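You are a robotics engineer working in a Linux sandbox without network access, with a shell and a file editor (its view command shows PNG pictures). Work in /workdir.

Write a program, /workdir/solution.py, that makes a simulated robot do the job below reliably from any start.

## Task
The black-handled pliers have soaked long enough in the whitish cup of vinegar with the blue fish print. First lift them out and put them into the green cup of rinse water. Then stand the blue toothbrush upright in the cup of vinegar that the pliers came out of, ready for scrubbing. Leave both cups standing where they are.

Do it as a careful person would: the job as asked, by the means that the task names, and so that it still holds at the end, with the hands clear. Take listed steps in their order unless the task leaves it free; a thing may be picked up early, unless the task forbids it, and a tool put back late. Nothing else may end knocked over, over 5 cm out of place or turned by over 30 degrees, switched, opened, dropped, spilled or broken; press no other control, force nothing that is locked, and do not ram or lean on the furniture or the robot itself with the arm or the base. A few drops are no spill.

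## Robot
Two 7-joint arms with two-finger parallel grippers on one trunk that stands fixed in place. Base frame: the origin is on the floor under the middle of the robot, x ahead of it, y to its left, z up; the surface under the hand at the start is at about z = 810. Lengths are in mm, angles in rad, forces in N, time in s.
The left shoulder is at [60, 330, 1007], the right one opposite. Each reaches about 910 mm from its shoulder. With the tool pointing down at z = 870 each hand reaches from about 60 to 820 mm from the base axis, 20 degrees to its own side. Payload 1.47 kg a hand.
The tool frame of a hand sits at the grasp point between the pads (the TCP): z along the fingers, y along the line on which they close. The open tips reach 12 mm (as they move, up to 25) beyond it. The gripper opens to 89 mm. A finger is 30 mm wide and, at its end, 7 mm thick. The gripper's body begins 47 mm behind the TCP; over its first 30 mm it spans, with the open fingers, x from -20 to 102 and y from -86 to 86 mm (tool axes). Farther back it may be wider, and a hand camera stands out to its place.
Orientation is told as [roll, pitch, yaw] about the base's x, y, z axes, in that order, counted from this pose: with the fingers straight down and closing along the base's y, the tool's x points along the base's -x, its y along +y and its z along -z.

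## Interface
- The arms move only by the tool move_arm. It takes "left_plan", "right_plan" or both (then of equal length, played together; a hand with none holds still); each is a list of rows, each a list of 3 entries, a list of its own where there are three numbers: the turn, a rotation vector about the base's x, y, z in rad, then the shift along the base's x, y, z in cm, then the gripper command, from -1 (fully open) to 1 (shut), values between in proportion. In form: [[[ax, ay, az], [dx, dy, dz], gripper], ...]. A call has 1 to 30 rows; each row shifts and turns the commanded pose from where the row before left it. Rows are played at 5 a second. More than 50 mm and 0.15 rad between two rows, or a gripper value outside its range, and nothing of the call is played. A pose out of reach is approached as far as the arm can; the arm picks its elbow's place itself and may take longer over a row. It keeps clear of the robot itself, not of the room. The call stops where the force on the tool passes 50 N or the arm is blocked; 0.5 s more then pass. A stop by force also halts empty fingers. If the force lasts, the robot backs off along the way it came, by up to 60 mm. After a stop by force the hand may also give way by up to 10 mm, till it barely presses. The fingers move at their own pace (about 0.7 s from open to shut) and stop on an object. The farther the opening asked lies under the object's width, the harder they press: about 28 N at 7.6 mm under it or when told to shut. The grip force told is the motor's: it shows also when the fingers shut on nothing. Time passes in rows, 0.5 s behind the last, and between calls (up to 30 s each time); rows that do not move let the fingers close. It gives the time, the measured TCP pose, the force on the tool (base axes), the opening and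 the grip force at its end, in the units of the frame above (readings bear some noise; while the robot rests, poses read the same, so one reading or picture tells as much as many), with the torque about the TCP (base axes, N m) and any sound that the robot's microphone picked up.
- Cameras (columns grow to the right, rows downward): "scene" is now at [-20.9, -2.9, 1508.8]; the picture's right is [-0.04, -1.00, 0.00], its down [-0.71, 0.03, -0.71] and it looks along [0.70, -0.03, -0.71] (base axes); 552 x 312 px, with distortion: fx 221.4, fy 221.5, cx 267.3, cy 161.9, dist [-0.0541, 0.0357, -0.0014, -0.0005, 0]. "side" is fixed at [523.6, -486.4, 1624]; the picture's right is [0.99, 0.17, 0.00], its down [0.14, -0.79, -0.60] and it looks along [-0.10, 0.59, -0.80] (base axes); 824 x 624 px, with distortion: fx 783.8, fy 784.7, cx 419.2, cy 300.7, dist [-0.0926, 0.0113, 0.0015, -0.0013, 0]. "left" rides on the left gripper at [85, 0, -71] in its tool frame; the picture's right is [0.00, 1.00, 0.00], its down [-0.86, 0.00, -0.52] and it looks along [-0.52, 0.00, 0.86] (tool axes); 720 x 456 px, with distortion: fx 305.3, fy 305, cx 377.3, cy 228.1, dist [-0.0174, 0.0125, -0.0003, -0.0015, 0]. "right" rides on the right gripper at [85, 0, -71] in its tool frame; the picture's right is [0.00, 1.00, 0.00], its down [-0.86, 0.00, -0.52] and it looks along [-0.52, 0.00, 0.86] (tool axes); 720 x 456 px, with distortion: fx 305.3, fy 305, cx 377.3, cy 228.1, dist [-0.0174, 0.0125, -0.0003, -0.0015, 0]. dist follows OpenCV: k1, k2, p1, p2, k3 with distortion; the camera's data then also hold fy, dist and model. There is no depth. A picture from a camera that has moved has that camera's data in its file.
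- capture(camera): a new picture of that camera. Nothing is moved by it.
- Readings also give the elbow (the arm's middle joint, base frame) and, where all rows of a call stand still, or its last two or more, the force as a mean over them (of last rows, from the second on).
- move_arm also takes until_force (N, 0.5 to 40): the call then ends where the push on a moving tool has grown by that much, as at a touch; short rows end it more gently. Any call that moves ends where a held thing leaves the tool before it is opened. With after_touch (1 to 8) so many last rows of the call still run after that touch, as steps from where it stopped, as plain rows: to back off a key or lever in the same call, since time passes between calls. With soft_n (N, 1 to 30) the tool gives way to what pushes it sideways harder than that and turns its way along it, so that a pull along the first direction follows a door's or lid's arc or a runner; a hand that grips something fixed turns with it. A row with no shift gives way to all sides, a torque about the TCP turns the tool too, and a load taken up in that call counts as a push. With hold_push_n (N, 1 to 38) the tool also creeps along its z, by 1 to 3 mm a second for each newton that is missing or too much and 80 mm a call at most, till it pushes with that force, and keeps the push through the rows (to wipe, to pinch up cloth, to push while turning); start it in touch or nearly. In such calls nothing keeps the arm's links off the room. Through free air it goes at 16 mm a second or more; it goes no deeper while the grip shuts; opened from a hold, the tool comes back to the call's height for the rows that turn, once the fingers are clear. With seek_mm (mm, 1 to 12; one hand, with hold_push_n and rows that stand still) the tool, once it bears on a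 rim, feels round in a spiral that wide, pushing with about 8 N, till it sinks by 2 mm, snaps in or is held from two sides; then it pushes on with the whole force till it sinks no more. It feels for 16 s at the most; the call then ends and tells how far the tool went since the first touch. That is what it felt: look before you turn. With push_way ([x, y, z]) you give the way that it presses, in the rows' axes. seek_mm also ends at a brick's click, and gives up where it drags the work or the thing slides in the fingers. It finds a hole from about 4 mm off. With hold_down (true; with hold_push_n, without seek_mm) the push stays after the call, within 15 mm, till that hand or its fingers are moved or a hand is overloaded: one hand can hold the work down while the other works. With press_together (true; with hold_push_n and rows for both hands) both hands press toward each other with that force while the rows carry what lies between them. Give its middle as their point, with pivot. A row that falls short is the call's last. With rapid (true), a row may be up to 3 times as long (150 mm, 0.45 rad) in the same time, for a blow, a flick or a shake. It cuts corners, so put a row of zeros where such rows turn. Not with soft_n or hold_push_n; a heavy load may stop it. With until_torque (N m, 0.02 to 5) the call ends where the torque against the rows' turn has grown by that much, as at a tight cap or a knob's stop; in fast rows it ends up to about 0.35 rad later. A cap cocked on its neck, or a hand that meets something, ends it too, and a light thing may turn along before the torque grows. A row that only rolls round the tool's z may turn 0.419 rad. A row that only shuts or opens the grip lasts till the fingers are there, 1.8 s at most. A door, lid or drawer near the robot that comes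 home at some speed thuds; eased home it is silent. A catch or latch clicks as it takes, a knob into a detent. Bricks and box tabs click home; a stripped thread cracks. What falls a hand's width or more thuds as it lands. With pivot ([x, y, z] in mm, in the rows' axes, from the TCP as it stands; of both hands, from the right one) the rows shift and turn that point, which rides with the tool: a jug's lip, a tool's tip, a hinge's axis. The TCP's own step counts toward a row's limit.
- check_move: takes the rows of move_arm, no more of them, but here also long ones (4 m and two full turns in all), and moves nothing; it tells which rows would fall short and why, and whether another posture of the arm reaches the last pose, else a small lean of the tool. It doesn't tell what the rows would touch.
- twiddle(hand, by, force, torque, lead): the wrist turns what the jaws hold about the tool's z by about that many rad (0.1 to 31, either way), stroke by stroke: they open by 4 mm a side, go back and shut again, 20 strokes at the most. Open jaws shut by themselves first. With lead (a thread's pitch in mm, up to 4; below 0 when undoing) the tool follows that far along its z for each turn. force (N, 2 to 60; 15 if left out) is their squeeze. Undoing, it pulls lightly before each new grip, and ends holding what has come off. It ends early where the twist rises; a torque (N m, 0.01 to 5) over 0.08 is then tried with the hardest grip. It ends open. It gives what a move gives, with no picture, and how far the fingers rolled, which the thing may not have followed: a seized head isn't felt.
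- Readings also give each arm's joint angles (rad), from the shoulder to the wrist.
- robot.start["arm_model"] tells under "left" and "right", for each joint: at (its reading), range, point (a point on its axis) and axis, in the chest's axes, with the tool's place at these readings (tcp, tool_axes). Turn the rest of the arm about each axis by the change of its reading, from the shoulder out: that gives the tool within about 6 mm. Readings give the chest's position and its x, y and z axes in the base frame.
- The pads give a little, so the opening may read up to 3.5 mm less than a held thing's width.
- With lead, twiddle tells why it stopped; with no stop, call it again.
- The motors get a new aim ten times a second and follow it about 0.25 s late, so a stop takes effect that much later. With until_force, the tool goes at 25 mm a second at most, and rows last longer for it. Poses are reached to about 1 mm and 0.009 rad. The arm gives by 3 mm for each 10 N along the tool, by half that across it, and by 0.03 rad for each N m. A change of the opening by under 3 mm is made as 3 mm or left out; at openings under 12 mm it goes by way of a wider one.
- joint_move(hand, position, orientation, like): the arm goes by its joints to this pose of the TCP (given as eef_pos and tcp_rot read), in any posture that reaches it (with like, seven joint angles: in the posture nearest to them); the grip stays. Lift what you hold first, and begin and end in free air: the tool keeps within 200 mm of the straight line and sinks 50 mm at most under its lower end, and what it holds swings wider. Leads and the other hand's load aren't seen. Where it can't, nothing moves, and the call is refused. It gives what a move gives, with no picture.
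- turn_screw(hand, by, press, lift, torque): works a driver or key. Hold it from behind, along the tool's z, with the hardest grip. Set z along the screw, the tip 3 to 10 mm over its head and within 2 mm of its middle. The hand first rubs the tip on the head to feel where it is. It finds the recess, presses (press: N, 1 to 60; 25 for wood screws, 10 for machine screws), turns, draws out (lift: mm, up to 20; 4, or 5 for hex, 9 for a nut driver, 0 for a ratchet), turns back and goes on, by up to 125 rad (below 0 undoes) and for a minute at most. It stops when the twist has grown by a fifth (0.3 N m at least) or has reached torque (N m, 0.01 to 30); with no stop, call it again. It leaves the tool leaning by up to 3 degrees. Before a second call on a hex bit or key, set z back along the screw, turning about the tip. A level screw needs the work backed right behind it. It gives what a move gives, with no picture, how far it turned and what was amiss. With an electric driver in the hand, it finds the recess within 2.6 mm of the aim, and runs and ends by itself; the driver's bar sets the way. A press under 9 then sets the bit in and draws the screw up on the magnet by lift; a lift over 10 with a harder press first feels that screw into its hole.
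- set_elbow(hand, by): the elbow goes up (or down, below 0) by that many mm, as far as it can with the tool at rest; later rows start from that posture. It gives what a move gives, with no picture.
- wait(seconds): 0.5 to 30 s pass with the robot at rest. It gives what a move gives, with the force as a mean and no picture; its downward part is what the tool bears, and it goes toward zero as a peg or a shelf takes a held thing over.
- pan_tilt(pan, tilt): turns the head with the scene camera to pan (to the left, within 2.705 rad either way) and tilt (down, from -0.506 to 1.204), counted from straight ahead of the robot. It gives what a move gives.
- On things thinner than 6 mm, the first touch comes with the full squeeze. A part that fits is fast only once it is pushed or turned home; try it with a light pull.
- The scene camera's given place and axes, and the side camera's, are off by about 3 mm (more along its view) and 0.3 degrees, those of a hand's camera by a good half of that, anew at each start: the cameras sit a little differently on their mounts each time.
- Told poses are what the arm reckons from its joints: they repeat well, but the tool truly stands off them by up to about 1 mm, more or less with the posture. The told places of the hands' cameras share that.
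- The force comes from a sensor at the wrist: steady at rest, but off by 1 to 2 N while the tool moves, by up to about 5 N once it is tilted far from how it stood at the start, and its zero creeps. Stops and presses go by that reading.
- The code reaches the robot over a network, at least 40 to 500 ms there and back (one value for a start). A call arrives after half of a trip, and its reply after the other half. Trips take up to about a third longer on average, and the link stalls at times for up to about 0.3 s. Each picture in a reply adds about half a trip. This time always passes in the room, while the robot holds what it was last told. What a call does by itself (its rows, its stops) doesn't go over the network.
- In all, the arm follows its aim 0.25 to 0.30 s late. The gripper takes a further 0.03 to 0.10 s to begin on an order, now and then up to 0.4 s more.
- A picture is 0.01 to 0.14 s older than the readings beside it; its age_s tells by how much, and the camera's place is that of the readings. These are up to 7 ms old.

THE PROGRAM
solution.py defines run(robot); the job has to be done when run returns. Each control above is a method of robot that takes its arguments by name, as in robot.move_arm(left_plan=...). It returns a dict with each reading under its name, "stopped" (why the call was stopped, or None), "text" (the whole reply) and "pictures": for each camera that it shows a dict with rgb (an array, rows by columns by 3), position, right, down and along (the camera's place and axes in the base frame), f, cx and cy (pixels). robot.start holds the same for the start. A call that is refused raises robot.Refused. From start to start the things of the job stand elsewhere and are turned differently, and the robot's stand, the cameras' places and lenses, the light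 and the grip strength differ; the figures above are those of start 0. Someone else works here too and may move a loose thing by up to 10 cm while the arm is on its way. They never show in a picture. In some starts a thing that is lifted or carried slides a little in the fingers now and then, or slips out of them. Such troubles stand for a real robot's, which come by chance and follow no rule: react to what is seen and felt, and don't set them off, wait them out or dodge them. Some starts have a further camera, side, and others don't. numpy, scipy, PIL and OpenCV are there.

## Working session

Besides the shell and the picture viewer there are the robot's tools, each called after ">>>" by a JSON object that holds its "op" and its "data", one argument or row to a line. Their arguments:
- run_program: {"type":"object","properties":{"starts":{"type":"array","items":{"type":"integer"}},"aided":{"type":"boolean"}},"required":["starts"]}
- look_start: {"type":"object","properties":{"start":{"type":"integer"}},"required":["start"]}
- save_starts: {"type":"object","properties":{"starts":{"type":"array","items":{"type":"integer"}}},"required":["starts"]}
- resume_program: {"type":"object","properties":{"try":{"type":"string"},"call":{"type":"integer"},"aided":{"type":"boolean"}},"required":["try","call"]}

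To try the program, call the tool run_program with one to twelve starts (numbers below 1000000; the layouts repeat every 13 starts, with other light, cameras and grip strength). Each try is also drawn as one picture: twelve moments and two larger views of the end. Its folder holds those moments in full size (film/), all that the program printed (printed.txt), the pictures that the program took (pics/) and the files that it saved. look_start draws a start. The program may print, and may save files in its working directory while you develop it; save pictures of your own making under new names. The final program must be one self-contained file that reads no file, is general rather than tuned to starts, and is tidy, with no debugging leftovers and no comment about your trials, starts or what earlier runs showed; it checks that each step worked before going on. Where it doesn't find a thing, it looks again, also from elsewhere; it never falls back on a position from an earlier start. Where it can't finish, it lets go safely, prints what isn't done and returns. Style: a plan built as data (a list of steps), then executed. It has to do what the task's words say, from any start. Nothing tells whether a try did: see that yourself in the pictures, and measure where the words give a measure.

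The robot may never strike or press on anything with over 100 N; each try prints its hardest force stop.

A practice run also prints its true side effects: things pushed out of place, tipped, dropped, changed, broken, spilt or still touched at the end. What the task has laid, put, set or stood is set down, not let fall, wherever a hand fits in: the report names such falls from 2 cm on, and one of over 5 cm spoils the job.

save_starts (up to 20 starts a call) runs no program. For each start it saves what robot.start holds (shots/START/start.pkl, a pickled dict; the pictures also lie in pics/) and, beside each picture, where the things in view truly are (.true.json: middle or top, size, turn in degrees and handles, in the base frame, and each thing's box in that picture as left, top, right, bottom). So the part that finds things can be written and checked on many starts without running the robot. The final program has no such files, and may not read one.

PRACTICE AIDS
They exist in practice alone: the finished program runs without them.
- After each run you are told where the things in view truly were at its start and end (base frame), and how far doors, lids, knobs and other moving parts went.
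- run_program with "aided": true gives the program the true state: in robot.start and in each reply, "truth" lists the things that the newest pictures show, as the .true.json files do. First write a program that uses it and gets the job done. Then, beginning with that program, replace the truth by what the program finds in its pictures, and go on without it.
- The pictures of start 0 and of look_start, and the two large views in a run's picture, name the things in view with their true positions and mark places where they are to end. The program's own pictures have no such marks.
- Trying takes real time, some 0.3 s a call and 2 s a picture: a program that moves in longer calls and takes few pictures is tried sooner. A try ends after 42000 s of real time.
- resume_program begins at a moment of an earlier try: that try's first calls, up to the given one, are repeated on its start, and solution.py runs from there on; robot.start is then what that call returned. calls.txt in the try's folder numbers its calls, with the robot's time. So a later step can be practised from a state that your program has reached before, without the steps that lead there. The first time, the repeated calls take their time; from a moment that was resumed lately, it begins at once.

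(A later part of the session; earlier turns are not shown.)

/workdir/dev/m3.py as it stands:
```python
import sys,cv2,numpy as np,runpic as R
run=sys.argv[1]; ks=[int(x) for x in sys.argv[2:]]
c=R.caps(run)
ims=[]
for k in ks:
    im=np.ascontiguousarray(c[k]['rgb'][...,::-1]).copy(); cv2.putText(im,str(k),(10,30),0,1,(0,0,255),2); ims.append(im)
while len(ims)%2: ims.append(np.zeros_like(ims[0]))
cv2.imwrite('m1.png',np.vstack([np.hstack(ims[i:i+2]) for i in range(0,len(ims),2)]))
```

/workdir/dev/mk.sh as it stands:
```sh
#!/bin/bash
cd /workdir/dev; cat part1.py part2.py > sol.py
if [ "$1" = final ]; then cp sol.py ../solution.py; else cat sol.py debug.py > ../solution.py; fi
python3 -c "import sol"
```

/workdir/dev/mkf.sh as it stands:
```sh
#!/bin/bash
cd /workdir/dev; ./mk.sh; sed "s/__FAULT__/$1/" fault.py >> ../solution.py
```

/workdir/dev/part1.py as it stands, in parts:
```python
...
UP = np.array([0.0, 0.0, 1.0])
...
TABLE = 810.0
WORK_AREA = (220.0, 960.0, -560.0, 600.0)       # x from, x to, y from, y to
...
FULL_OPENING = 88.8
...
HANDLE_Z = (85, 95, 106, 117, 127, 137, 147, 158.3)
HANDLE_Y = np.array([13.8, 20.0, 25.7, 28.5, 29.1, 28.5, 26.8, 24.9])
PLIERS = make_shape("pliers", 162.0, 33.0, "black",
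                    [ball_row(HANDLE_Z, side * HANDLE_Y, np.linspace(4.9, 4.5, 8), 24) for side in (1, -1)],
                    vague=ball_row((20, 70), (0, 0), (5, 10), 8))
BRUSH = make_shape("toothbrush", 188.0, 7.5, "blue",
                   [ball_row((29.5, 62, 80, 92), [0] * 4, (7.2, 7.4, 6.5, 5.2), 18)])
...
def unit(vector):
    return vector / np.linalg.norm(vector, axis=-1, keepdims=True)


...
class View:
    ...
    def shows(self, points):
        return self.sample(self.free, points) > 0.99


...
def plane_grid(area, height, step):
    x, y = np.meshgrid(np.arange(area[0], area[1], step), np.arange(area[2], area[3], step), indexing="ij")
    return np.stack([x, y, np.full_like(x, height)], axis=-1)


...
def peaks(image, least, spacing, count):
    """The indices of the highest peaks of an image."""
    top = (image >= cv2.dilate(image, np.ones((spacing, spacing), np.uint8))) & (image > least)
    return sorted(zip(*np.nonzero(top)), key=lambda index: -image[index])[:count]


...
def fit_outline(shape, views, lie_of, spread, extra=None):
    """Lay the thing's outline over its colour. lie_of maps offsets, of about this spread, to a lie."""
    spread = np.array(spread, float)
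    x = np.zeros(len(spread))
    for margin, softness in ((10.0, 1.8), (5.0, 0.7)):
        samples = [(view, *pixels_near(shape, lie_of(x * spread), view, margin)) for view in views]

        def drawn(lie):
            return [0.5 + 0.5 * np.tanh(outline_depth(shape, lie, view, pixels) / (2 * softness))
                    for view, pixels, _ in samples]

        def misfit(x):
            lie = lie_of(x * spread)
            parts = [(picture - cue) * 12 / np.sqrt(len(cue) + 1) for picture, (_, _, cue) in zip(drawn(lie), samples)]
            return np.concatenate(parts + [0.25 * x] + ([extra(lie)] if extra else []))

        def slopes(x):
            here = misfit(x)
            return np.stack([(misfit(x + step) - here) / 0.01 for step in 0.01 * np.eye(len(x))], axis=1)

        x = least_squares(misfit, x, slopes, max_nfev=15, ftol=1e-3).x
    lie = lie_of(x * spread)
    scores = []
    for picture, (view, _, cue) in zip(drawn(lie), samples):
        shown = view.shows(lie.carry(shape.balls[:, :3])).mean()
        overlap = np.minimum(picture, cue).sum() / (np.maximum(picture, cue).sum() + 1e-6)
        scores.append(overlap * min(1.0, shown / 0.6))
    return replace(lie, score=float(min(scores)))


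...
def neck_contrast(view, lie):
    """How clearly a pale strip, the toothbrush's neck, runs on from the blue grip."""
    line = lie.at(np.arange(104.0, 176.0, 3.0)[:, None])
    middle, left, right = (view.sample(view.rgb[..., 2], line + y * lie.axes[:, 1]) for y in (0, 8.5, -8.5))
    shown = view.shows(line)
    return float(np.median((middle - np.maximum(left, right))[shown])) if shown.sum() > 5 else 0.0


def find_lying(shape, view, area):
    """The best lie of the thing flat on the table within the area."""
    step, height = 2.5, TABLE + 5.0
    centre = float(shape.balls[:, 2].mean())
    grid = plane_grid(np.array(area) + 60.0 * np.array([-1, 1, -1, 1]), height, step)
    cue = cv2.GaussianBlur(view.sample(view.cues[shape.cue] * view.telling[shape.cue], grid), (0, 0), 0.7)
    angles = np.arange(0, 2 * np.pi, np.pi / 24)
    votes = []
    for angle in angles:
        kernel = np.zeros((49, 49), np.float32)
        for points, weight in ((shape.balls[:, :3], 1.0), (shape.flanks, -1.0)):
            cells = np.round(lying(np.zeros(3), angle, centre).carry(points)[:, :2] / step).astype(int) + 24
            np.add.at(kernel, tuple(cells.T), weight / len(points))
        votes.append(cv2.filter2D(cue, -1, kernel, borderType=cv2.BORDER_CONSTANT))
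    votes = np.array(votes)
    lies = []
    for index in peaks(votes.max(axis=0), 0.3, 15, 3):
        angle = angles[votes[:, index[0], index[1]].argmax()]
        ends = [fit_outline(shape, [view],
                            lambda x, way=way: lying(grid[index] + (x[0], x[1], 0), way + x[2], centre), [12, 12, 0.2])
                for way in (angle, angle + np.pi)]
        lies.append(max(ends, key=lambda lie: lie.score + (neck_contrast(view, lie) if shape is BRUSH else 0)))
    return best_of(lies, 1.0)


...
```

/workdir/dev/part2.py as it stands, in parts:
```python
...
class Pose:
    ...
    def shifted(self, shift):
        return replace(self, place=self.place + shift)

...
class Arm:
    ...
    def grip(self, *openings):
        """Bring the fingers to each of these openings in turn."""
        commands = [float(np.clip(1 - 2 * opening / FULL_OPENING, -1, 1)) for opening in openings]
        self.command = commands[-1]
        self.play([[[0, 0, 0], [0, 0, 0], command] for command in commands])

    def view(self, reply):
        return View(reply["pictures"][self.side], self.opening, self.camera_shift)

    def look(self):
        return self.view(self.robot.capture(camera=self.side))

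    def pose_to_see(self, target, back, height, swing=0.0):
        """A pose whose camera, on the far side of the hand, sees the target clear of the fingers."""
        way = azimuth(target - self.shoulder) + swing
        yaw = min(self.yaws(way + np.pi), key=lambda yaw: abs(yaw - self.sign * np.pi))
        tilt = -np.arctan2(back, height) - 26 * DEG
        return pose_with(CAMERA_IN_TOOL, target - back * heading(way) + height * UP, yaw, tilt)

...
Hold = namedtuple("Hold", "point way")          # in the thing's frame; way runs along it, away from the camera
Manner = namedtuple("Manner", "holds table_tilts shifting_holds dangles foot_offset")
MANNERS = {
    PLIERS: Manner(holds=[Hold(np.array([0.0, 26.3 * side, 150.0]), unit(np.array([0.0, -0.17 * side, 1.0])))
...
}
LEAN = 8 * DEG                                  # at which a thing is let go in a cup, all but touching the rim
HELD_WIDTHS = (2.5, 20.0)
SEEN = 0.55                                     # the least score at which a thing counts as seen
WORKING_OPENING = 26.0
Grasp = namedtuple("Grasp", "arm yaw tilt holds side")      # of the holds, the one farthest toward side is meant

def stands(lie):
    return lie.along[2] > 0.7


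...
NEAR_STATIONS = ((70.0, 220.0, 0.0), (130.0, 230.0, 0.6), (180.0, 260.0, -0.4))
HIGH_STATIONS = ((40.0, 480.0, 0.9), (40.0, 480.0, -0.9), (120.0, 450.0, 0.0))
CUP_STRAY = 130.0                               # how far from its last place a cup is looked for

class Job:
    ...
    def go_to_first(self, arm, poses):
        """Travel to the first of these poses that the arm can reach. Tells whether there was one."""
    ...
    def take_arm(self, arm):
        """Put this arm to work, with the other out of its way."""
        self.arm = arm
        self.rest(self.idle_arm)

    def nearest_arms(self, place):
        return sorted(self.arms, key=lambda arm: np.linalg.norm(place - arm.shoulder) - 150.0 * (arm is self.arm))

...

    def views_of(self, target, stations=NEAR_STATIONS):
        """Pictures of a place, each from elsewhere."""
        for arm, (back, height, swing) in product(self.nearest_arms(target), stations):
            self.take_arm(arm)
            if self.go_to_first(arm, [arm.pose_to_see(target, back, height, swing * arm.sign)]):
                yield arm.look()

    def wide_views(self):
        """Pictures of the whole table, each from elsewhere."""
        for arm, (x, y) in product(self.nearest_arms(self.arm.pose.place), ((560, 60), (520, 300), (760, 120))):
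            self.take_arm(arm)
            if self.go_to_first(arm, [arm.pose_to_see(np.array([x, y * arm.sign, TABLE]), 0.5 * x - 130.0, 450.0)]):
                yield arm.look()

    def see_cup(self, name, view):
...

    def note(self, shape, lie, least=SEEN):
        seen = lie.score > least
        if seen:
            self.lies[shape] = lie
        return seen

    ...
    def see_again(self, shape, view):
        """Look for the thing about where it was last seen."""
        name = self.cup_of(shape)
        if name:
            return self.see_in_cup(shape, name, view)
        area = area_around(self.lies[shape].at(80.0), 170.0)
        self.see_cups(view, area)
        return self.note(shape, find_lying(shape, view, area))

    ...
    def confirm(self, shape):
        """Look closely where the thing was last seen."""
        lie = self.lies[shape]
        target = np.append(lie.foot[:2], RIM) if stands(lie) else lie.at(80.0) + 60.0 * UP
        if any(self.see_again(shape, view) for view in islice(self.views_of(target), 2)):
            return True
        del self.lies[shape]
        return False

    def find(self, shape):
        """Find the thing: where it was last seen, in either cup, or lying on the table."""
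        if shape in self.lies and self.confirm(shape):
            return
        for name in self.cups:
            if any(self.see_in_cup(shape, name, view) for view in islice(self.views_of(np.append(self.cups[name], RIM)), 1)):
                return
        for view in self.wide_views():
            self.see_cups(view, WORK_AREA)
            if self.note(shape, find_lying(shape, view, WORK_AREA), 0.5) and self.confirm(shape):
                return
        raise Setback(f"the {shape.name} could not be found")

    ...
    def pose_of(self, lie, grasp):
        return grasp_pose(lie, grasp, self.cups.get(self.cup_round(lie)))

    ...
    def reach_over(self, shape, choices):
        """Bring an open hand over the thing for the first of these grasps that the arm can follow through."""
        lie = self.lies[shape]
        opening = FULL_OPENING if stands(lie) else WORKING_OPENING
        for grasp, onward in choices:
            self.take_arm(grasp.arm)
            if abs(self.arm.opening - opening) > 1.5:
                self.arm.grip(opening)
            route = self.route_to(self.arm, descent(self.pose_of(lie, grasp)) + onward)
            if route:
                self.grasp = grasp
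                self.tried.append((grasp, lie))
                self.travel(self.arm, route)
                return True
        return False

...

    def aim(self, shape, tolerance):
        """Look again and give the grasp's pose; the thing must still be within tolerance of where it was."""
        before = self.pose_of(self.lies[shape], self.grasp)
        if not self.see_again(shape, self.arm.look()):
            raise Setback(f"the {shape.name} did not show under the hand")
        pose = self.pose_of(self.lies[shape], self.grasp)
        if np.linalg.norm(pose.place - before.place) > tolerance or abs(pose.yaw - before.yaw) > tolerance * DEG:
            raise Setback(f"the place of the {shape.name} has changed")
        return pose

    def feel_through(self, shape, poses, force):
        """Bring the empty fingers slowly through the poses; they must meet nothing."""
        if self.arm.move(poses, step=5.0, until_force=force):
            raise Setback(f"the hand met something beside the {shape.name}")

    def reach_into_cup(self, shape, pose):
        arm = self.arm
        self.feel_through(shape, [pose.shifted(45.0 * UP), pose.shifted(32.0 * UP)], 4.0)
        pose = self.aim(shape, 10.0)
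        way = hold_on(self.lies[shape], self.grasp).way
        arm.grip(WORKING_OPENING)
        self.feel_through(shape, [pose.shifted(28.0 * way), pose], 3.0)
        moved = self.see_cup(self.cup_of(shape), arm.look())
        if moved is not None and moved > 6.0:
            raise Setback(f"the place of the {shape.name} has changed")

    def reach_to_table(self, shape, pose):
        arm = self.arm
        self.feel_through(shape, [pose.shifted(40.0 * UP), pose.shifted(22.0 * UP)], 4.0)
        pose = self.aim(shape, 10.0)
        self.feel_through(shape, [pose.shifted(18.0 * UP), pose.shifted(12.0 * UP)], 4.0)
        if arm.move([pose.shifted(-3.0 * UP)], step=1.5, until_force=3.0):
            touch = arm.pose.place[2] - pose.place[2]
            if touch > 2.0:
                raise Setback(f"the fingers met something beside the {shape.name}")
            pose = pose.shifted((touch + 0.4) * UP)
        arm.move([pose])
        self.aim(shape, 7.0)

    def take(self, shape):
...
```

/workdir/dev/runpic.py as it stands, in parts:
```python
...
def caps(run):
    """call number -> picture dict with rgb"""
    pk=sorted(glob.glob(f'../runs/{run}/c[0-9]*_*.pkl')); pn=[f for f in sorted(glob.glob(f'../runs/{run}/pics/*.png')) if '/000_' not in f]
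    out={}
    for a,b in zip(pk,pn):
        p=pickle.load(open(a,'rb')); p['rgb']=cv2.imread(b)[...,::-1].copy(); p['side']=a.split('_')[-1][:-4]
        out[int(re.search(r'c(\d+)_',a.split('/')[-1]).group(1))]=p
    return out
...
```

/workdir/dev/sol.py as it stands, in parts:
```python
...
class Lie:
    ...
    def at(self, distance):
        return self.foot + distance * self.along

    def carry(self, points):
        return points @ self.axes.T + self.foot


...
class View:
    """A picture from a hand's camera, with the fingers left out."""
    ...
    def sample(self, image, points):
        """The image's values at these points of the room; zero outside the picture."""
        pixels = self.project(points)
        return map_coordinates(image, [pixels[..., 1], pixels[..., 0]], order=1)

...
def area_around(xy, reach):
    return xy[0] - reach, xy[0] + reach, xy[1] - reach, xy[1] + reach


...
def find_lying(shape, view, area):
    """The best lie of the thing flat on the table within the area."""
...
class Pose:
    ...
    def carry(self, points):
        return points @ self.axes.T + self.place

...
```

```bash
cd /workdir/dev; python3 m3.py 021_start14 36 49 74 80 83 86
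```

```text
(no output)
```

View /workdir/dev/m1.png

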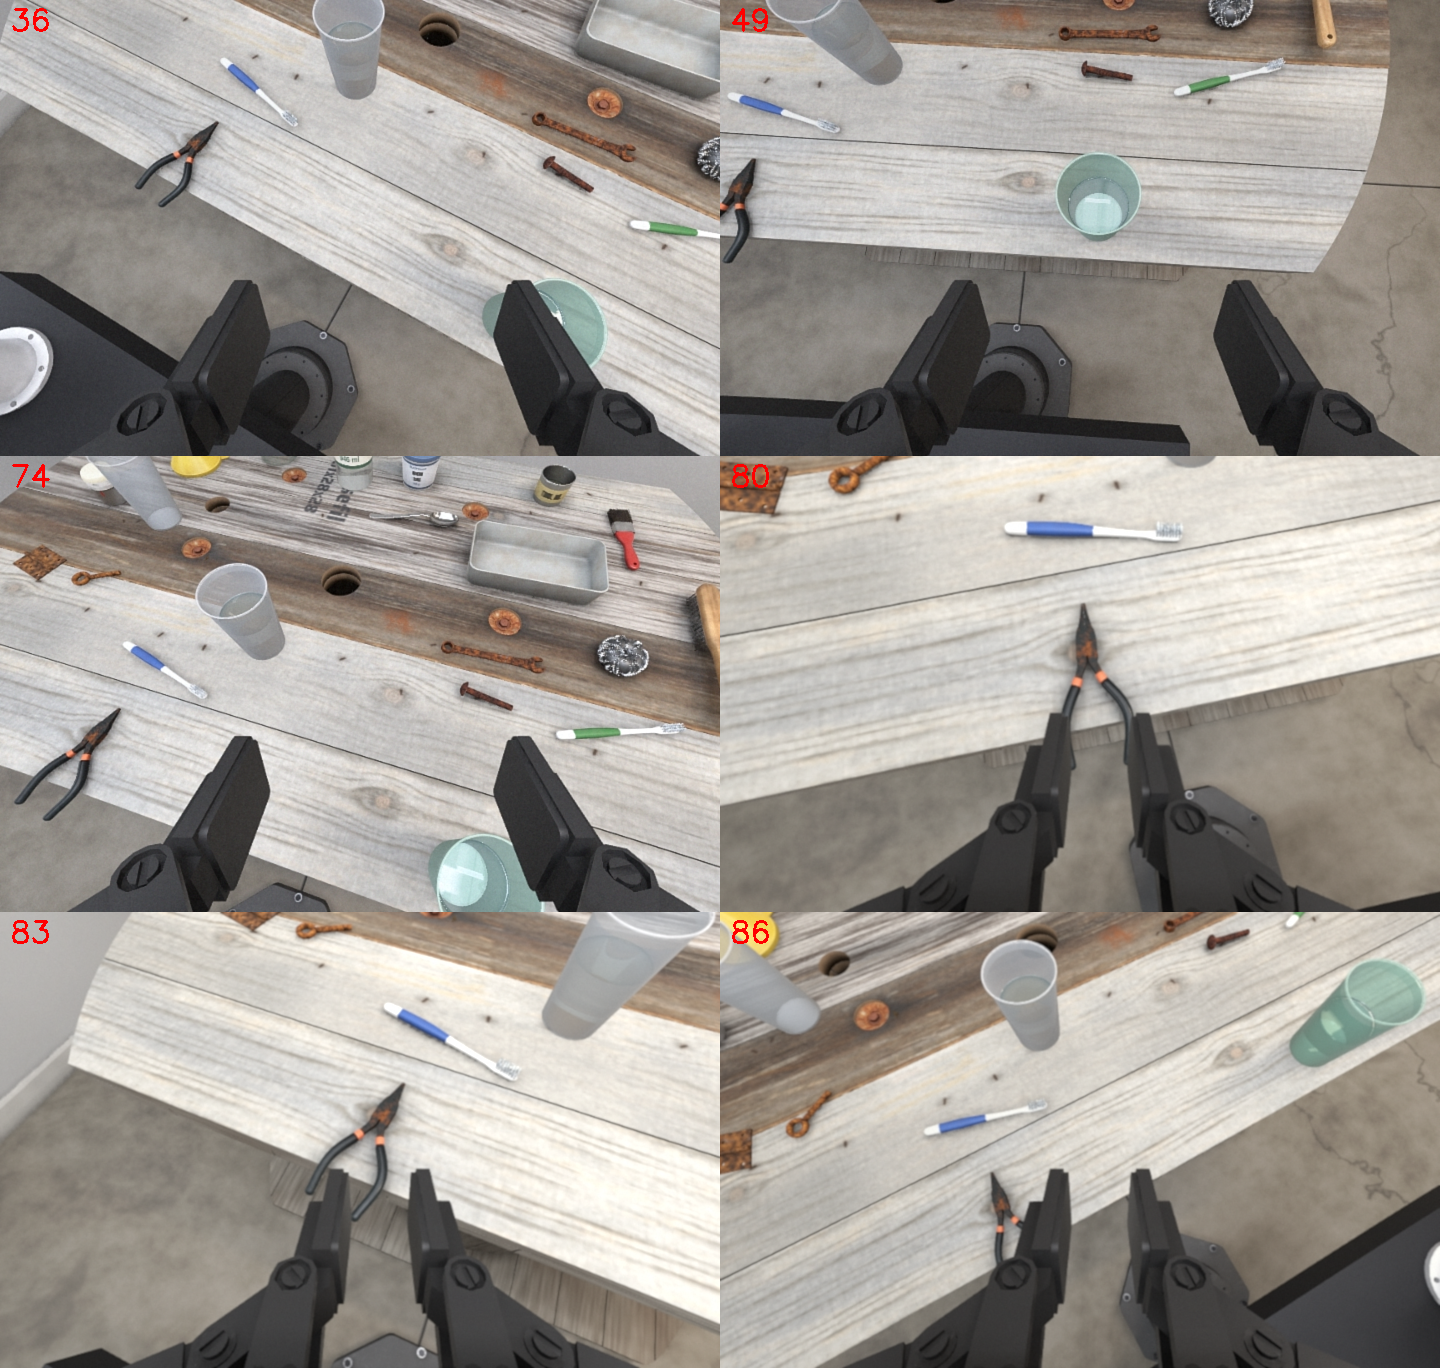

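```bash
cd /workdir/dev; cat runpic.py; cat > ev_lying.py <<'E'
import sys,glob,os,numpy as np,runpic as R,importlib
from multiprocessing import Pool
import sol
def one(run):
    out=[]
    c=R.caps(run)
    for k,p in c.items():
        T={t['name']:t for t in (p.get('truth') or [])}
        v=sol.View(p,p['opening'] or 88.8)
        if p['position'][2]<1000: continue
        l=sol.find_lying(sol.PLIERS,v,sol.WORK_AREA)
        t=T.get('long-nose pliers')
        ly=t is not None and t['centre'][2]<830
        err=np.linalg.norm(l.at(80)[:2]-t['centre'][:2]) if t else 999
        out.append((run,k,ly,round(err),round(l.score,2),np.round(l.at(80)[:2]).tolist(),round(p['position'][2])))
    return out
if __name__=='__main__':
    runs=[os.path.basename(r) for r in sorted(glob.glob('/workdir/runs/02[01]_*'))]
    with Pool(8) as P: res=sum(P.map(one,runs),[])
    tp=[r for r in res if r[2] and r[3]<35]; fp=[r for r in res if not(r[2] and r[3]<35)]
    print('true',len(tp),np.percentile([r[4] for r in tp],[0,5,10,25,50,100]))
    print('low true',sorted(tp,key=lambda r:r[4])[:8])
    print('false',len(fp)); 
    for r in sorted(fp,key=lambda r:-r[4])[:12]: print(r)
    print('missed',[(r[0],r[1],r[4]) for r in fp if r[2]])
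E
nproc; ./mk.sh; time python3 ev_lying.py
```

```text
import pickle,glob,re,numpy as np,cv2
import sol as S
def caps(run):
    """call number -> picture dict with rgb"""
    pk=sorted(glob.glob(f'../runs/{run}/c[0-9]*_*.pkl')); pn=[f for f in sorted(glob.glob(f'../runs/{run}/pics/*.png')) if '/000_' not in f]
    out={}
    for a,b in zip(pk,pn):
        p=pickle.load(open(a,'rb')); p['rgb']=cv2.imread(b)[...,::-1].copy(); p['side']=a.split('_')[-1][:-4]
        out[int(re.search(r'c(\d+)_',a.split('/')[-1]).group(1))]=p
    return out
def show(p,cue='black',w=480):
    v=S.View(p,p['opening']); im=np.ascontiguousarray(p['rgb'][...,::-1]).copy()
    c=(v.cues[cue]*255).astype(np.uint8); c=np.dstack([c,c,c]); c[v.free==0]=(0,0,120)
    return im,c
2
true 111 [0.5   0.54  0.56  0.645 0.72  0.78 ]
low true [('021_start14', 83, True, 16, 0.5, [476.0, 252.0], 1105), ('021_start14', 157, True, 15, 0.5, [475.0, 252.0], 1106), ('021_start14', 231, True, 15, 0.5, [475.0, 252.0], 1105), ('021_start14', 95, True, 14, 0.53, [476.0, 250.0], 1105), ('021_start14', 42, True, 2, 0.54, [473.0, 238.0], 1105), ('021_start14', 169, True, 13, 0.54, [475.0, 249.0], 1106), ('021_start14', 190, True, 1, 0.54, [472.0, 237.0], 1106), ('021_start14', 116, True, 1, 0.55, [473.0, 236.0], 1106)]
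false 195
('021_start14', 36, True, 407, 0.81, [295.0, -129.0], 1260)
('021_start14', 110, True, 406, 0.81, [296.0, -129.0], 1260)
('021_start14', 184, True, 403, 0.8, [298.0, -126.0], 1260)
('021_start27', 58, False, 690, 0.74, [197.0, 325.0], 1293)
('020_start27', 58, False, 677, 0.73, [198.0, 324.0], 1292)
('021_start14', 49, True, 529, 0.73, [261.0, -248.0], 1260)
('021_start33', 8, False, 386, 0.73, [237.0, -37.0], 1116)
('020_start33', 8, False, 394, 0.72, [318.0, 316.0], 1116)
('020_start33', 10, False, 378, 0.72, [331.0, 307.0], 1086)
('021_start14', 197, True, 518, 0.72, [270.0, -240.0], 1261)
('021_start33', 10, False, 378, 0.72, [332.0, 308.0], 1087)
('021_start14', 123, True, 528, 0.71, [261.0, -247.0], 1260)
missed [('020_start27', 33, 0.36), ('020_start29', 28, 0.37), ('020_start29', 31, 0.47), ('020_start37', 28, 0.4), ('021_start14', 30, 0.51), ('021_start14', 36, 0.81), ('021_start14', 49, 0.73), ('021_start14', 69, 0.47), ('021_start14', 80, 0.32), ('021_start14', 86, 0.53), ('021_start14', 98, 0.45), ('021_start14', 104, 0.5), ('021_start14', 110, 0.81), ('021_start14', 123, 0.71), ('021_start14', 143, 0.47), ('021_start14', 154, 0.31), ('021_start14', 160, 0.43), ('021_start14', 172, 0.45), ('021_start14', 178, 0.51), ('021_start14', 184, 0.8), ('021_start14', 197, 0.72), ('021_start14', 217, 0.52), ('021_start14', 228, 0.31), ('021_start14', 234, 0.4), ('021_start14', 246, 0.46), ('021_start21', 31, 0.41), ('021_start27', 33, 0.44), ('021_start29', 31, 0.48)]
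real	3m1.015s
user	5m48.097s
sys	0m5.343s
```

```bash
cd /workdir/dev; cat > band.py <<'E'
import sol,numpy as np,runpic as R,cv2
tiles=[]
for run,k in (('021_start14',74),('021_start14',36),('021_start33',34),('021_start33',37),('021_start15',34),('021_start29',37),('020_start37',41),('020_start27',38)):
    c=R.caps(run)
    if k not in c: k=min(c,key=lambda x:abs(x-k))
    p=c[k]; v=sol.View(p,p['opening'] or 88.8)
    t={t['name']:t for t in p['truth']}['long-nose pliers']
    l=sol.find_lying(sol.PLIERS,v,sol.area_around(t['centre'],60))
    z,y=np.mgrid[-10:175:0.5,-45:45:0.5]
    P=l.carry(np.stack([0*z,y,z],-1))
    rgb=np.stack([v.sample(v.rgb[...,i],P) for i in range(3)],-1)
    o=(rgb[...,0]-rgb[...,2])
    band=o[(z>70)&(z<95)]; i=np.argmax(np.where((z>70)&(z<95)&(y>0),o,0)); j=np.argmax(np.where((z>70)&(z<95)&(y<0),o,0))
    print(run,k,round(l.score,2),[(z.flat[a],y.flat[a],round(float(o.flat[a]),2),np.round(rgb.reshape(-1,3)[a],2)) for a in (i,j)])
    im=np.clip(rgb[...,::-1]*200,0,255).astype(np.uint8).copy()
    for zz in (20,45,80): im[int((zz+10)*2),::4]=(0,255,0)
    tiles.append(im)
cv2.imwrite('m1.png',np.hstack(tiles))
E
python3 band.py
```

```text
021_start14 74 0.64 [(np.float64(80.0), np.float64(3.5), 0.6, array([1.2 , 0.76, 0.6 ], dtype=float32)), (np.float64(85.5), np.float64(-20.0), 0.6, array([1.18, 0.73, 0.58], dtype=float32))]
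021_start14 36 0.62 [(np.float64(79.0), np.float64(4.5), 0.54, array([1.16, 0.77, 0.62], dtype=float32)), (np.float64(85.0), np.float64(-18.5), 0.55, array([1.15, 0.74, 0.59], dtype=float32))]
021_start33 34 0.74 [(np.float64(82.0), np.float64(15.0), 0.56, array([1.12, 0.7 , 0.56], dtype=float32)), (np.float64(78.5), np.float64(-8.0), 0.57, array([1.18, 0.76, 0.61], dtype=float32))]
021_start33 37 0.71 [(np.float64(82.5), np.float64(16.0), 0.62, array([1.22, 0.76, 0.59], dtype=float32)), (np.float64(77.5), np.float64(-6.5), 0.64, array([1.18, 0.7 , 0.53], dtype=float32))]
021_start15 34 0.71 [(np.float64(82.5), np.float64(14.5), 0.54, array([1.1 , 0.71, 0.56], dtype=float32)), (np.float64(77.0), np.float64(-7.0), 0.51, array([1.15, 0.8 , 0.64], dtype=float32))]
021_start29 37 0.74 [(np.float64(82.5), np.float64(16.5), 0.71, array([1.24, 0.73, 0.54], dtype=float32)), (np.float64(78.5), np.float64(-6.5), 0.69, array([1.22, 0.72, 0.53], dtype=float32))]
020_start37 41 0.7 [(np.float64(80.5), np.float64(12.0), 0.64, array([1.16, 0.7 , 0.53], dtype=float32)), (np.float64(77.0), np.float64(-5.5), 0.66, array([1.08, 0.58, 0.41], dtype=float32))]
020_start27 39 0.64 [(np.float64(78.5), np.float64(11.0), 0.46, array([0.97, 0.67, 0.52], dtype=float32)), (np.float64(83.0), np.float64(-12.0), 0.5, array([0.94, 0.59, 0.45], dtype=float32))]
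```

View /workdir/dev/m1.png

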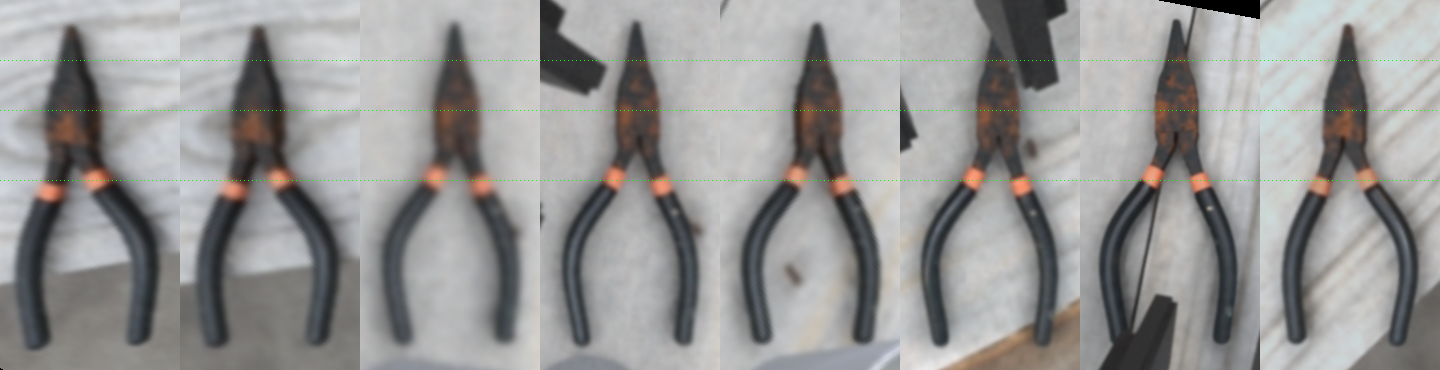

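```bash
cd /workdir/dev; python3 - <<'E'
def rep(a,b):
    global s
    assert s.count(a)==1,(s.count(a),a)
    s=s.replace(a,b)
s=open('part1.py').read()
rep('''        shown = view.shows(lie.carry(shape.balls[:, :3])).mean()
''','''        shown = view.sample(view.telling[shape.cue], lie.carry(shape.balls[:, :3])).mean()
''')
rep('''def find_lying(shape, view, area):
''','''def shows_bands(view, lie):
    """Whether both of the pliers' orange bands show where the handles begin."""
    patch = plane_grid((72, 90, 0, 24), 0.0, 1.5).reshape(-1, 3)[:, ::-1]
    orange = view.rgb[..., 0] - view.rgb[..., 2]
    return all(view.sample(orange, lie.carry(patch * (1, side, 1))).max() > 0.25 for side in (1, -1))


def find_lying(shape, view, area):
''')
rep('''        lies.append(max(ends, key=lambda lie: lie.score + (neck_contrast(view, lie) if shape is BRUSH else 0)))
''','''        if shape is BRUSH:
            lies.append(max(ends, key=lambda lie: lie.score + neck_contrast(view, lie)))
        else:
            lies += [lie for lie in ends if shows_bands(view, lie)]
''')
rep("peaks(votes.max(axis=0), 0.3, 15, 3)","peaks(votes.max(axis=0), 0.3, 15, 4)")
open('part1.py','w').write(s)

s=open('part2.py').read()
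a=s.index('MANNERS = {'); b=s.index('LEAN = 8')
s=s[:a]+'''

def handle_holds(z, slope, end=1):
    """Holds on either handle of the pliers, at this distance from their nose."""
    y = np.interp(z, HANDLE_Z, HANDLE_Y)
    return [Hold(np.array([0.0, y * side, z]), end * unit(np.array([0.0, slope * side, 1.0]))) for side in (1, -1)]


MANNERS = {
    PLIERS: Manner(holds=handle_holds(150.0, -0.17), table_tilts=(-8, -15, -22), dangles=True, foot_offset=4.0,
                   shifting_holds=[*handle_holds(120.0, 0.1), *handle_holds(120.0, 0.1, -1), Hold(20.0 * UP, -UP)]),
    BRUSH: Manner(holds=[Hold(162.0 * UP, UP)], table_tilts=(-15, -22, -30, -8, -38, -45), dangles=False, foot_offset=14.0,
                  shifting_holds=[Hold(abs(z) * UP, np.sign(z) * UP) for z in (162.0, 130.0, 100.0, 70.0, -50.0, -20.0)]),
}
'''+s[b:]
rep("HELD_WIDTHS = (2.5, 20.0)","HELD_WIDTHS = (2.5, 22.0)")
rep('''    def aim(self, shape, tolerance):
        """Look again and give the grasp's pose; the thing must still be within tolerance of where it was."""
        before = self.pose_of(self.lies[shape], self.grasp)
        if not self.see_again(shape, self.arm.look()):
''','''    def aim(self, shape, tolerance, may_be_hidden=False):
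        """Look again and give the grasp's pose; the thing must still be within tolerance of where it was."""
        before = self.pose_of(self.lies[shape], self.grasp)
        if not self.see_again(shape, self.arm.look()) and not may_be_hidden:
''')
rep('''        pose = self.aim(shape, 10.0)
        self.feel_through(shape, [pose.shifted(18.0 * UP)''','''        pose = self.aim(shape, 10.0, may_be_hidden=True)
        self.feel_through(shape, [pose.shifted(18.0 * UP)''')
rep("        self.aim(shape, 7.0)\n","        self.aim(shape, 7.0, may_be_hidden=True)\n")
rep('''    def views_of(self, target, stations=NEAR_STATIONS):
        """Pictures of a place, each from elsewhere."""
        for arm, (back, height, swing) in product(self.nearest_arms(target), stations):
            self.take_arm(arm)
            if self.go_to_first(arm, [arm.pose_to_see(target, back, height, swing * arm.sign)]):
                yield arm.look()
''','''    def views_from(self, stands):
        """Pictures, with the fingers wide open, from those of these poses that their arms can reach."""
        for arm, pose in stands:
            self.take_arm(arm)
            if self.go_to_first(arm, [pose]):
                if arm.opening < FULL_OPENING - 5.0:
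                    arm.grip(FULL_OPENING)
                yield arm.look()

    def views_of(self, target, stations=NEAR_STATIONS):
        """Pictures of a place, each from elsewhere."""
        return self.views_from((arm, arm.pose_to_see(target, back, height, swing * arm.sign))
                               for arm, (back, height, swing) in product(self.nearest_arms(target), stations))
''')
rep('''        for arm, (x, y) in product(self.nearest_arms(self.arm.pose.place), ((560, 60), (520, 300), (760, 120))):
            self.take_arm(arm)
            if self.go_to_first(arm, [arm.pose_to_see(np.array([x, y * arm.sign, TABLE]), 0.5 * x - 130.0, 450.0)]):
                yield arm.look()
''','''        return self.views_from((arm, arm.pose_to_see(np.array([x, y * arm.sign, TABLE]), 0.5 * x - 130.0, 450.0))
                               for arm, (x, y) in product(self.nearest_arms(self.arm.pose.place), WIDE_TARGETS))
''')
s=s.replace("def views_from(self, stands):","def views_from(self, choices):").replace("for arm, pose in stands:","for arm, pose in choices:")
rep('''CUP_STRAY = 130.0''','''WIDE_TARGETS = ((560.0, 60.0), (520.0, 300.0), (760.0, 120.0))
CUP_STRAY = 130.0''')
rep("else lie.at(80.0) + 60.0 * UP","else lie.at(shape.length / 2 + 10.0) + 60.0 * UP") if False else None
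open('part2.py','w').write(s)
E
./mk.sh; sed -i "s/02\[01\]_\*/021_*/" ev_lying.py; time python3 ev_lying.py
```

```text
true 98 [0.5  0.53 0.55 0.61 0.72 0.78]
low true [('021_start14', 83, True, 16, 0.5, [476.0, 252.0], 1105), ('021_start14', 123, True, 4, 0.5, [476.0, 236.0], 1260), ('021_start14', 157, True, 15, 0.5, [475.0, 252.0], 1106), ('021_start14', 231, True, 15, 0.5, [475.0, 252.0], 1105), ('021_start14', 49, True, 5, 0.53, [476.0, 234.0], 1260), ('021_start14', 95, True, 14, 0.53, [476.0, 250.0], 1105), ('021_start14', 42, True, 2, 0.54, [473.0, 238.0], 1105), ('021_start14', 169, True, 13, 0.54, [475.0, 249.0], 1106)]
false 88
('021_start21', 109, False, 25, 0.46, [474.0, -48.0], 1260)
('021_start21', 59, False, 354, 0.44, [806.0, -123.0], 1096)
('021_start21', 112, False, 77, 0.44, [477.0, -100.0], 1096)
('021_start15', 5, False, 8, 0.42, [648.0, 195.0], 1164)
('021_start21', 5, False, 10, 0.42, [746.0, 58.0], 1165)
('021_start27', 5, False, 9, 0.42, [750.0, 71.0], 1164)
('021_start33', 5, False, 15, 0.41, [625.0, 61.0], 1165)
('021_start21', 83, False, 76, 0.4, [490.0, -98.0], 1095)
('021_start29', 5, False, 15, 0.4, [703.0, 168.0], 1164)
('021_start14', 5, False, 6, 0.39, [745.0, 76.0], 1163)
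('021_start21', 103, False, 18, 0.39, [482.0, -39.0], 1164)
('021_start27', 63, False, 347, 0.39, [769.0, -499.0], 1083)
missed [('021_start14', 30, 0.0), ('021_start14', 69, 0.24), ('021_start14', 80, 0.0), ('021_start14', 86, 0.0), ('021_start14', 98, 0.0), ('021_start14', 104, 0.0), ('021_start14', 143, 0.22), ('021_start14', 154, 0.0), ('021_start14', 160, 0.0), ('021_start14', 172, 0.0), ('021_start14', 178, 0.0), ('021_start14', 217, 0.22), ('021_start14', 228, 0.0), ('021_start14', 234, 0.0), ('021_start14', 246, 0.0), ('021_start21', 31, 0.0), ('021_start27', 33, 0.0), ('021_start29', 31, 0.0)]
real	2m27.104s
user	4m23.482s
sys	0m3.525s
```

```bash
cd /workdir/dev; python3 - <<'E'
def rep(a,b):
    global s
    assert s.count(a)==1,(s.count(a),a)
    s=s.replace(a,b)
s=open('part2.py').read()
rep('''            if self.go_to_first(arm, [pose]):
                if arm.opening < FULL_OPENING - 5.0:
                    arm.grip(FULL_OPENING)
                yield arm.look()
''','''            arm.open_to(FULL_OPENING)
            if self.go_to_first(arm, [pose]):
                yield arm.look()
''')
rep('''    def view(self, reply):
''','''    def open_to(self, opening):
        if abs(self.opening - opening) > 1.5:
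            self.grip(opening)

    def view(self, reply):
''')
rep('''        opening = FULL_OPENING if stands(lie) else WORKING_OPENING
        for grasp''','''        for grasp''')
rep('''            if abs(self.arm.opening - opening) > 1.5:
                self.arm.grip(opening)
''','''            self.arm.open_to(FULL_OPENING if stands(lie) else WORKING_OPENING)
''')
rep('''    def note(self, shape, lie, least=SEEN):
''','''    def note(self, shape, lie, least=SEEN):
''')
rep("return self.note(shape, find_lying(shape, view, area))","return self.note(shape, find_lying(shape, view, area), SEEN_LYING)")
rep("find_lying(shape, view, WORK_AREA), 0.5) and","find_lying(shape, view, WORK_AREA), SEEN_LYING) and")
rep("WORKING_OPENING = 26.0\n","SEEN_LYING = 0.5\nWORKING_OPENING = 26.0\n")
open('part2.py','w').write(s)
E
./mkf.sh "{'pliers':100.0}"; grep -n "def see_again" -A10 part2.py
```

```text
495:    def see_again(self, shape, view):
496-        """Look for the thing about where it was last seen."""
497-        name = self.cup_of(shape)
498-        if name:
499-            return self.see_in_cup(shape, name, view)
500-        area = area_around(self.lies[shape].at(80.0), 170.0)
501-        self.see_cups(view, area)
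502-        return self.note(shape, find_lying(shape, view, area), SEEN_LYING)
503-
504-    def survey(self):
505-        """Find the green cup, the whitish cup with the pliers in it, and the toothbrush."""
```

>>> {"op": "run_program", "data": {
  "starts": [33,29,14,15,24,25],
  "aided": true
}}

```text
start 33: the program ran to its end; ended at 223 s after 147 calls; force stops 0; side effects: none; picture: runs/022_start33/film.png
truly, at the start (base frame, mm): long-nose pliers middle [612.0, 54.0, 889.0], turned -155.0 degrees; rinse cup middle [446.0, -38.0, 877.0], turned 35.0 degrees; blue toothbrush middle [473.0, 270.0, 818.0], turned 34.0 degrees; pliers handle middle [603.0, 78.0, 893.0], turned to -0.0 degrees (shut 0.0, open 42.0); fish print cup middle [601.0, 60.0, 877.0], turned -90.0 degrees
truly, at the end (base frame, mm): long-nose pliers middle [461.0, -49.0, 892.0], turned 111.0 degrees; rinse cup middle [446.0, -38.0, 877.0], turned 35.0 degrees; blue toothbrush middle [629.0, 63.0, 907.0], turned 12.0 degrees
truly, parts that move: pliers handle turns from 0 (shut) to 42 (open) degrees: -0 at the start, -0 to 0.5 on the way, 0.5 at the end; dial turns from 0 (shut) to 355 (open) degrees: 0 at the start, 0 to 0 on the way, 0 at the end
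carry the pliers over the rinse cup: forced drop
reach over the pliers: no grasp of the pliers is in reach
The pliers are in the rinse cup and the toothbrush stands in the vinegar cup.

start 29: the program ran to its end; ended at 340 s after 187 calls; force stops 0; side effects: none; picture: runs/022_start29/film.png
truly, at the start (base frame, mm): long-nose pliers middle [691.0, 158.0, 889.0], turned -155.0 degrees; rinse cup middle [636.0, -36.0, 877.0], turned 148.0 degrees; blue toothbrush middle [513.0, 250.0, 818.0], turned 7.0 degrees; soak cup top [680.0, 164.0, 814.0], turned -90.0 degrees
truly, at the end (base frame, mm): long-nose pliers middle [656.0, -51.0, 894.0], turned -131.0 degrees; rinse cup middle [636.0, -36.0, 877.0], turned 148.0 degrees; blue toothbrush middle [709.0, 164.0, 907.0], turned -3.0 degrees; soak cup top [680.0, 164.0, 814.0], turned -90.0 degrees
truly, parts that move: pliers handle turns from 0 (shut) to 42 (open) degrees: -0 at the start, -0 to 0.5 on the way, 0.5 at the end; dial turns from 0 (shut) to 355 (open) degrees: 0 at the start, 0 to 0 on the way, 0 at the end
carry the pliers over the rinse cup: forced drop
reach over the pliers: no grasp of the pliers is in reach
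make room round the pliers: the pliers did not show under the hand
reach over the toothbrush: no grasp of the toothbrush is in reach
The pliers are in the rinse cup and the toothbrush stands in the vinegar cup.

start 14: the program ran to its end; ended at 249 s after 135 calls; force stops 0; side effects: none; picture: runs/022_start14/film.png
truly, at the start (base frame, mm): long-nose pliers middle [741.0, 72.0, 889.0], turned -155.0 degrees; rinse cup middle [492.0, -301.0, 877.0], turned 39.0 degrees; blue toothbrush middle [634.0, 214.0, 818.0], turned -105.0 degrees; soak cup top [730.0, 78.0, 814.0], turned -90.0 degrees
truly, at the end (base frame, mm): long-nose pliers middle [509.0, -314.0, 893.0], turned 99.0 degrees; rinse cup middle [492.0, -301.0, 877.0], turned 39.0 degrees; blue toothbrush middle [758.0, 73.0, 907.0], turned -3.0 degrees; soak cup top [730.0, 78.0, 814.0], turned -90.0 degrees; pliers handle middle [485.0, -324.0, 897.0], turned to 0.3 degrees (shut 0.0, open 42.0)
truly, parts that move: pliers handle turns from 0 (shut) to 42 (open) degrees: -0 at the start, -0 to 0.3 on the way, 0.3 at the end
carry the pliers over the rinse cup: forced drop
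The pliers are in the rinse cup and the toothbrush stands in the vinegar cup.

start 15: the program ran to its end; ended at 316 s after 166 calls; force stops 0; side effects: none; picture: runs/022_start15/film.png
truly, at the start (base frame, mm): long-nose pliers middle [641.0, 191.0, 889.0], turned -155.0 degrees; rinse cup middle [464.0, 18.0, 877.0], turned 54.0 degrees; blue toothbrush middle [389.0, 166.0, 818.0], turned -143.0 degrees; pliers handle middle [632.0, 215.0, 893.0], turned to -0.0 degrees (shut 0.0, open 42.0)
truly, at the end (base frame, mm): long-nose pliers middle [477.0, 5.0, 892.0], turned 168.0 degrees; rinse cup middle [464.0, 18.0, 877.0], turned 54.0 degrees; blue toothbrush middle [659.0, 197.0, 907.0], turned -2.0 degrees
truly, parts that move: pliers handle turns from 0 (shut) to 42 (open) degrees: -0 at the start, -0 to 0.6 on the way, 0.6 at the end; dial turns from 0 (shut) to 355 (open) degrees: 0 at the start, 0 to 0 on the way, 0 at the end
carry the pliers over the rinse cup: forced drop
reach over the pliers: no grasp of the pliers is in reach
make room round the pliers: the pliers did not show under the hand
The pliers are in the rinse cup and the toothbrush stands in the vinegar cup.

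start 24: the program ran to its end; ended at 202 s after 123 calls; force stops 0; side effects: none; picture: runs/022_start24/film.png
truly, at the start (base frame, mm): long-nose pliers middle [659.0, 154.0, 889.0], turned -155.0 degrees; rinse cup middle [518.0, -86.0, 877.0], turned 87.0 degrees; blue toothbrush middle [477.0, 289.0, 818.0], turned 52.0 degrees; soak cup top [648.0, 160.0, 814.0], turned -90.0 degrees; pliers handle middle [650.0, 178.0, 893.0], turned to -0.0 degrees (shut 0.0, open 42.0); fish print cup middle [648.0, 160.0, 877.0], turned -90.0 degrees
truly, at the end (base frame, mm): long-nose pliers middle [535.0, -95.0, 892.0], turned -174.0 degrees; rinse cup middle [518.0, -88.0, 877.0], turned 90.0 degrees; blue toothbrush middle [678.0, 160.0, 908.0], turned 0.0 degrees; soak cup top [648.0, 160.0, 814.0], turned -90.0 degrees
truly, parts that move: pliers handle turns from 0 (shut) to 42 (open) degrees: -0 at the start, -0 to 3.4 on the way, 3.2 at the end; dial turns from 0 (shut) to 355 (open) degrees: 0 at the start, 0 to 0 on the way, 0 at the end
carry the pliers over the rinse cup: forced drop
lift the pliers: the left arm fell short of its pose
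The pliers are in the rinse cup and the toothbrush stands in the vinegar cup.

start 25: the program ran to its end; ended at 232 s after 127 calls; force stops 0; side effects: none; picture: runs/022_start25/film.png
truly, at the start (base frame, mm): long-nose pliers middle [726.0, 104.0, 889.0], turned -155.0 degrees; rinse cup middle [660.0, -174.0, 877.0], turned -153.0 degrees; blue toothbrush middle [434.0, -113.0, 818.0], turned 102.0 degrees; soak cup top [715.0, 110.0, 814.0], turned -90.0 degrees
truly, at the end (base frame, mm): long-nose pliers middle [672.0, -157.0, 893.0], turned 173.0 degrees; rinse cup middle [660.0, -174.0, 877.0], turned -153.0 degrees; blue toothbrush middle [740.0, 121.0, 907.0], turned 27.0 degrees; soak cup top [715.0, 110.0, 814.0], turned -90.0 degrees
truly, parts that move: pliers handle turns from 0 (shut) to 42 (open) degrees: -0 at the start, -0 to 1.5 on the way, 1.5 at the end
carry the pliers over the rinse cup: forced drop
The pliers are in the rinse cup and the toothbrush stands in the vinegar cup.
```

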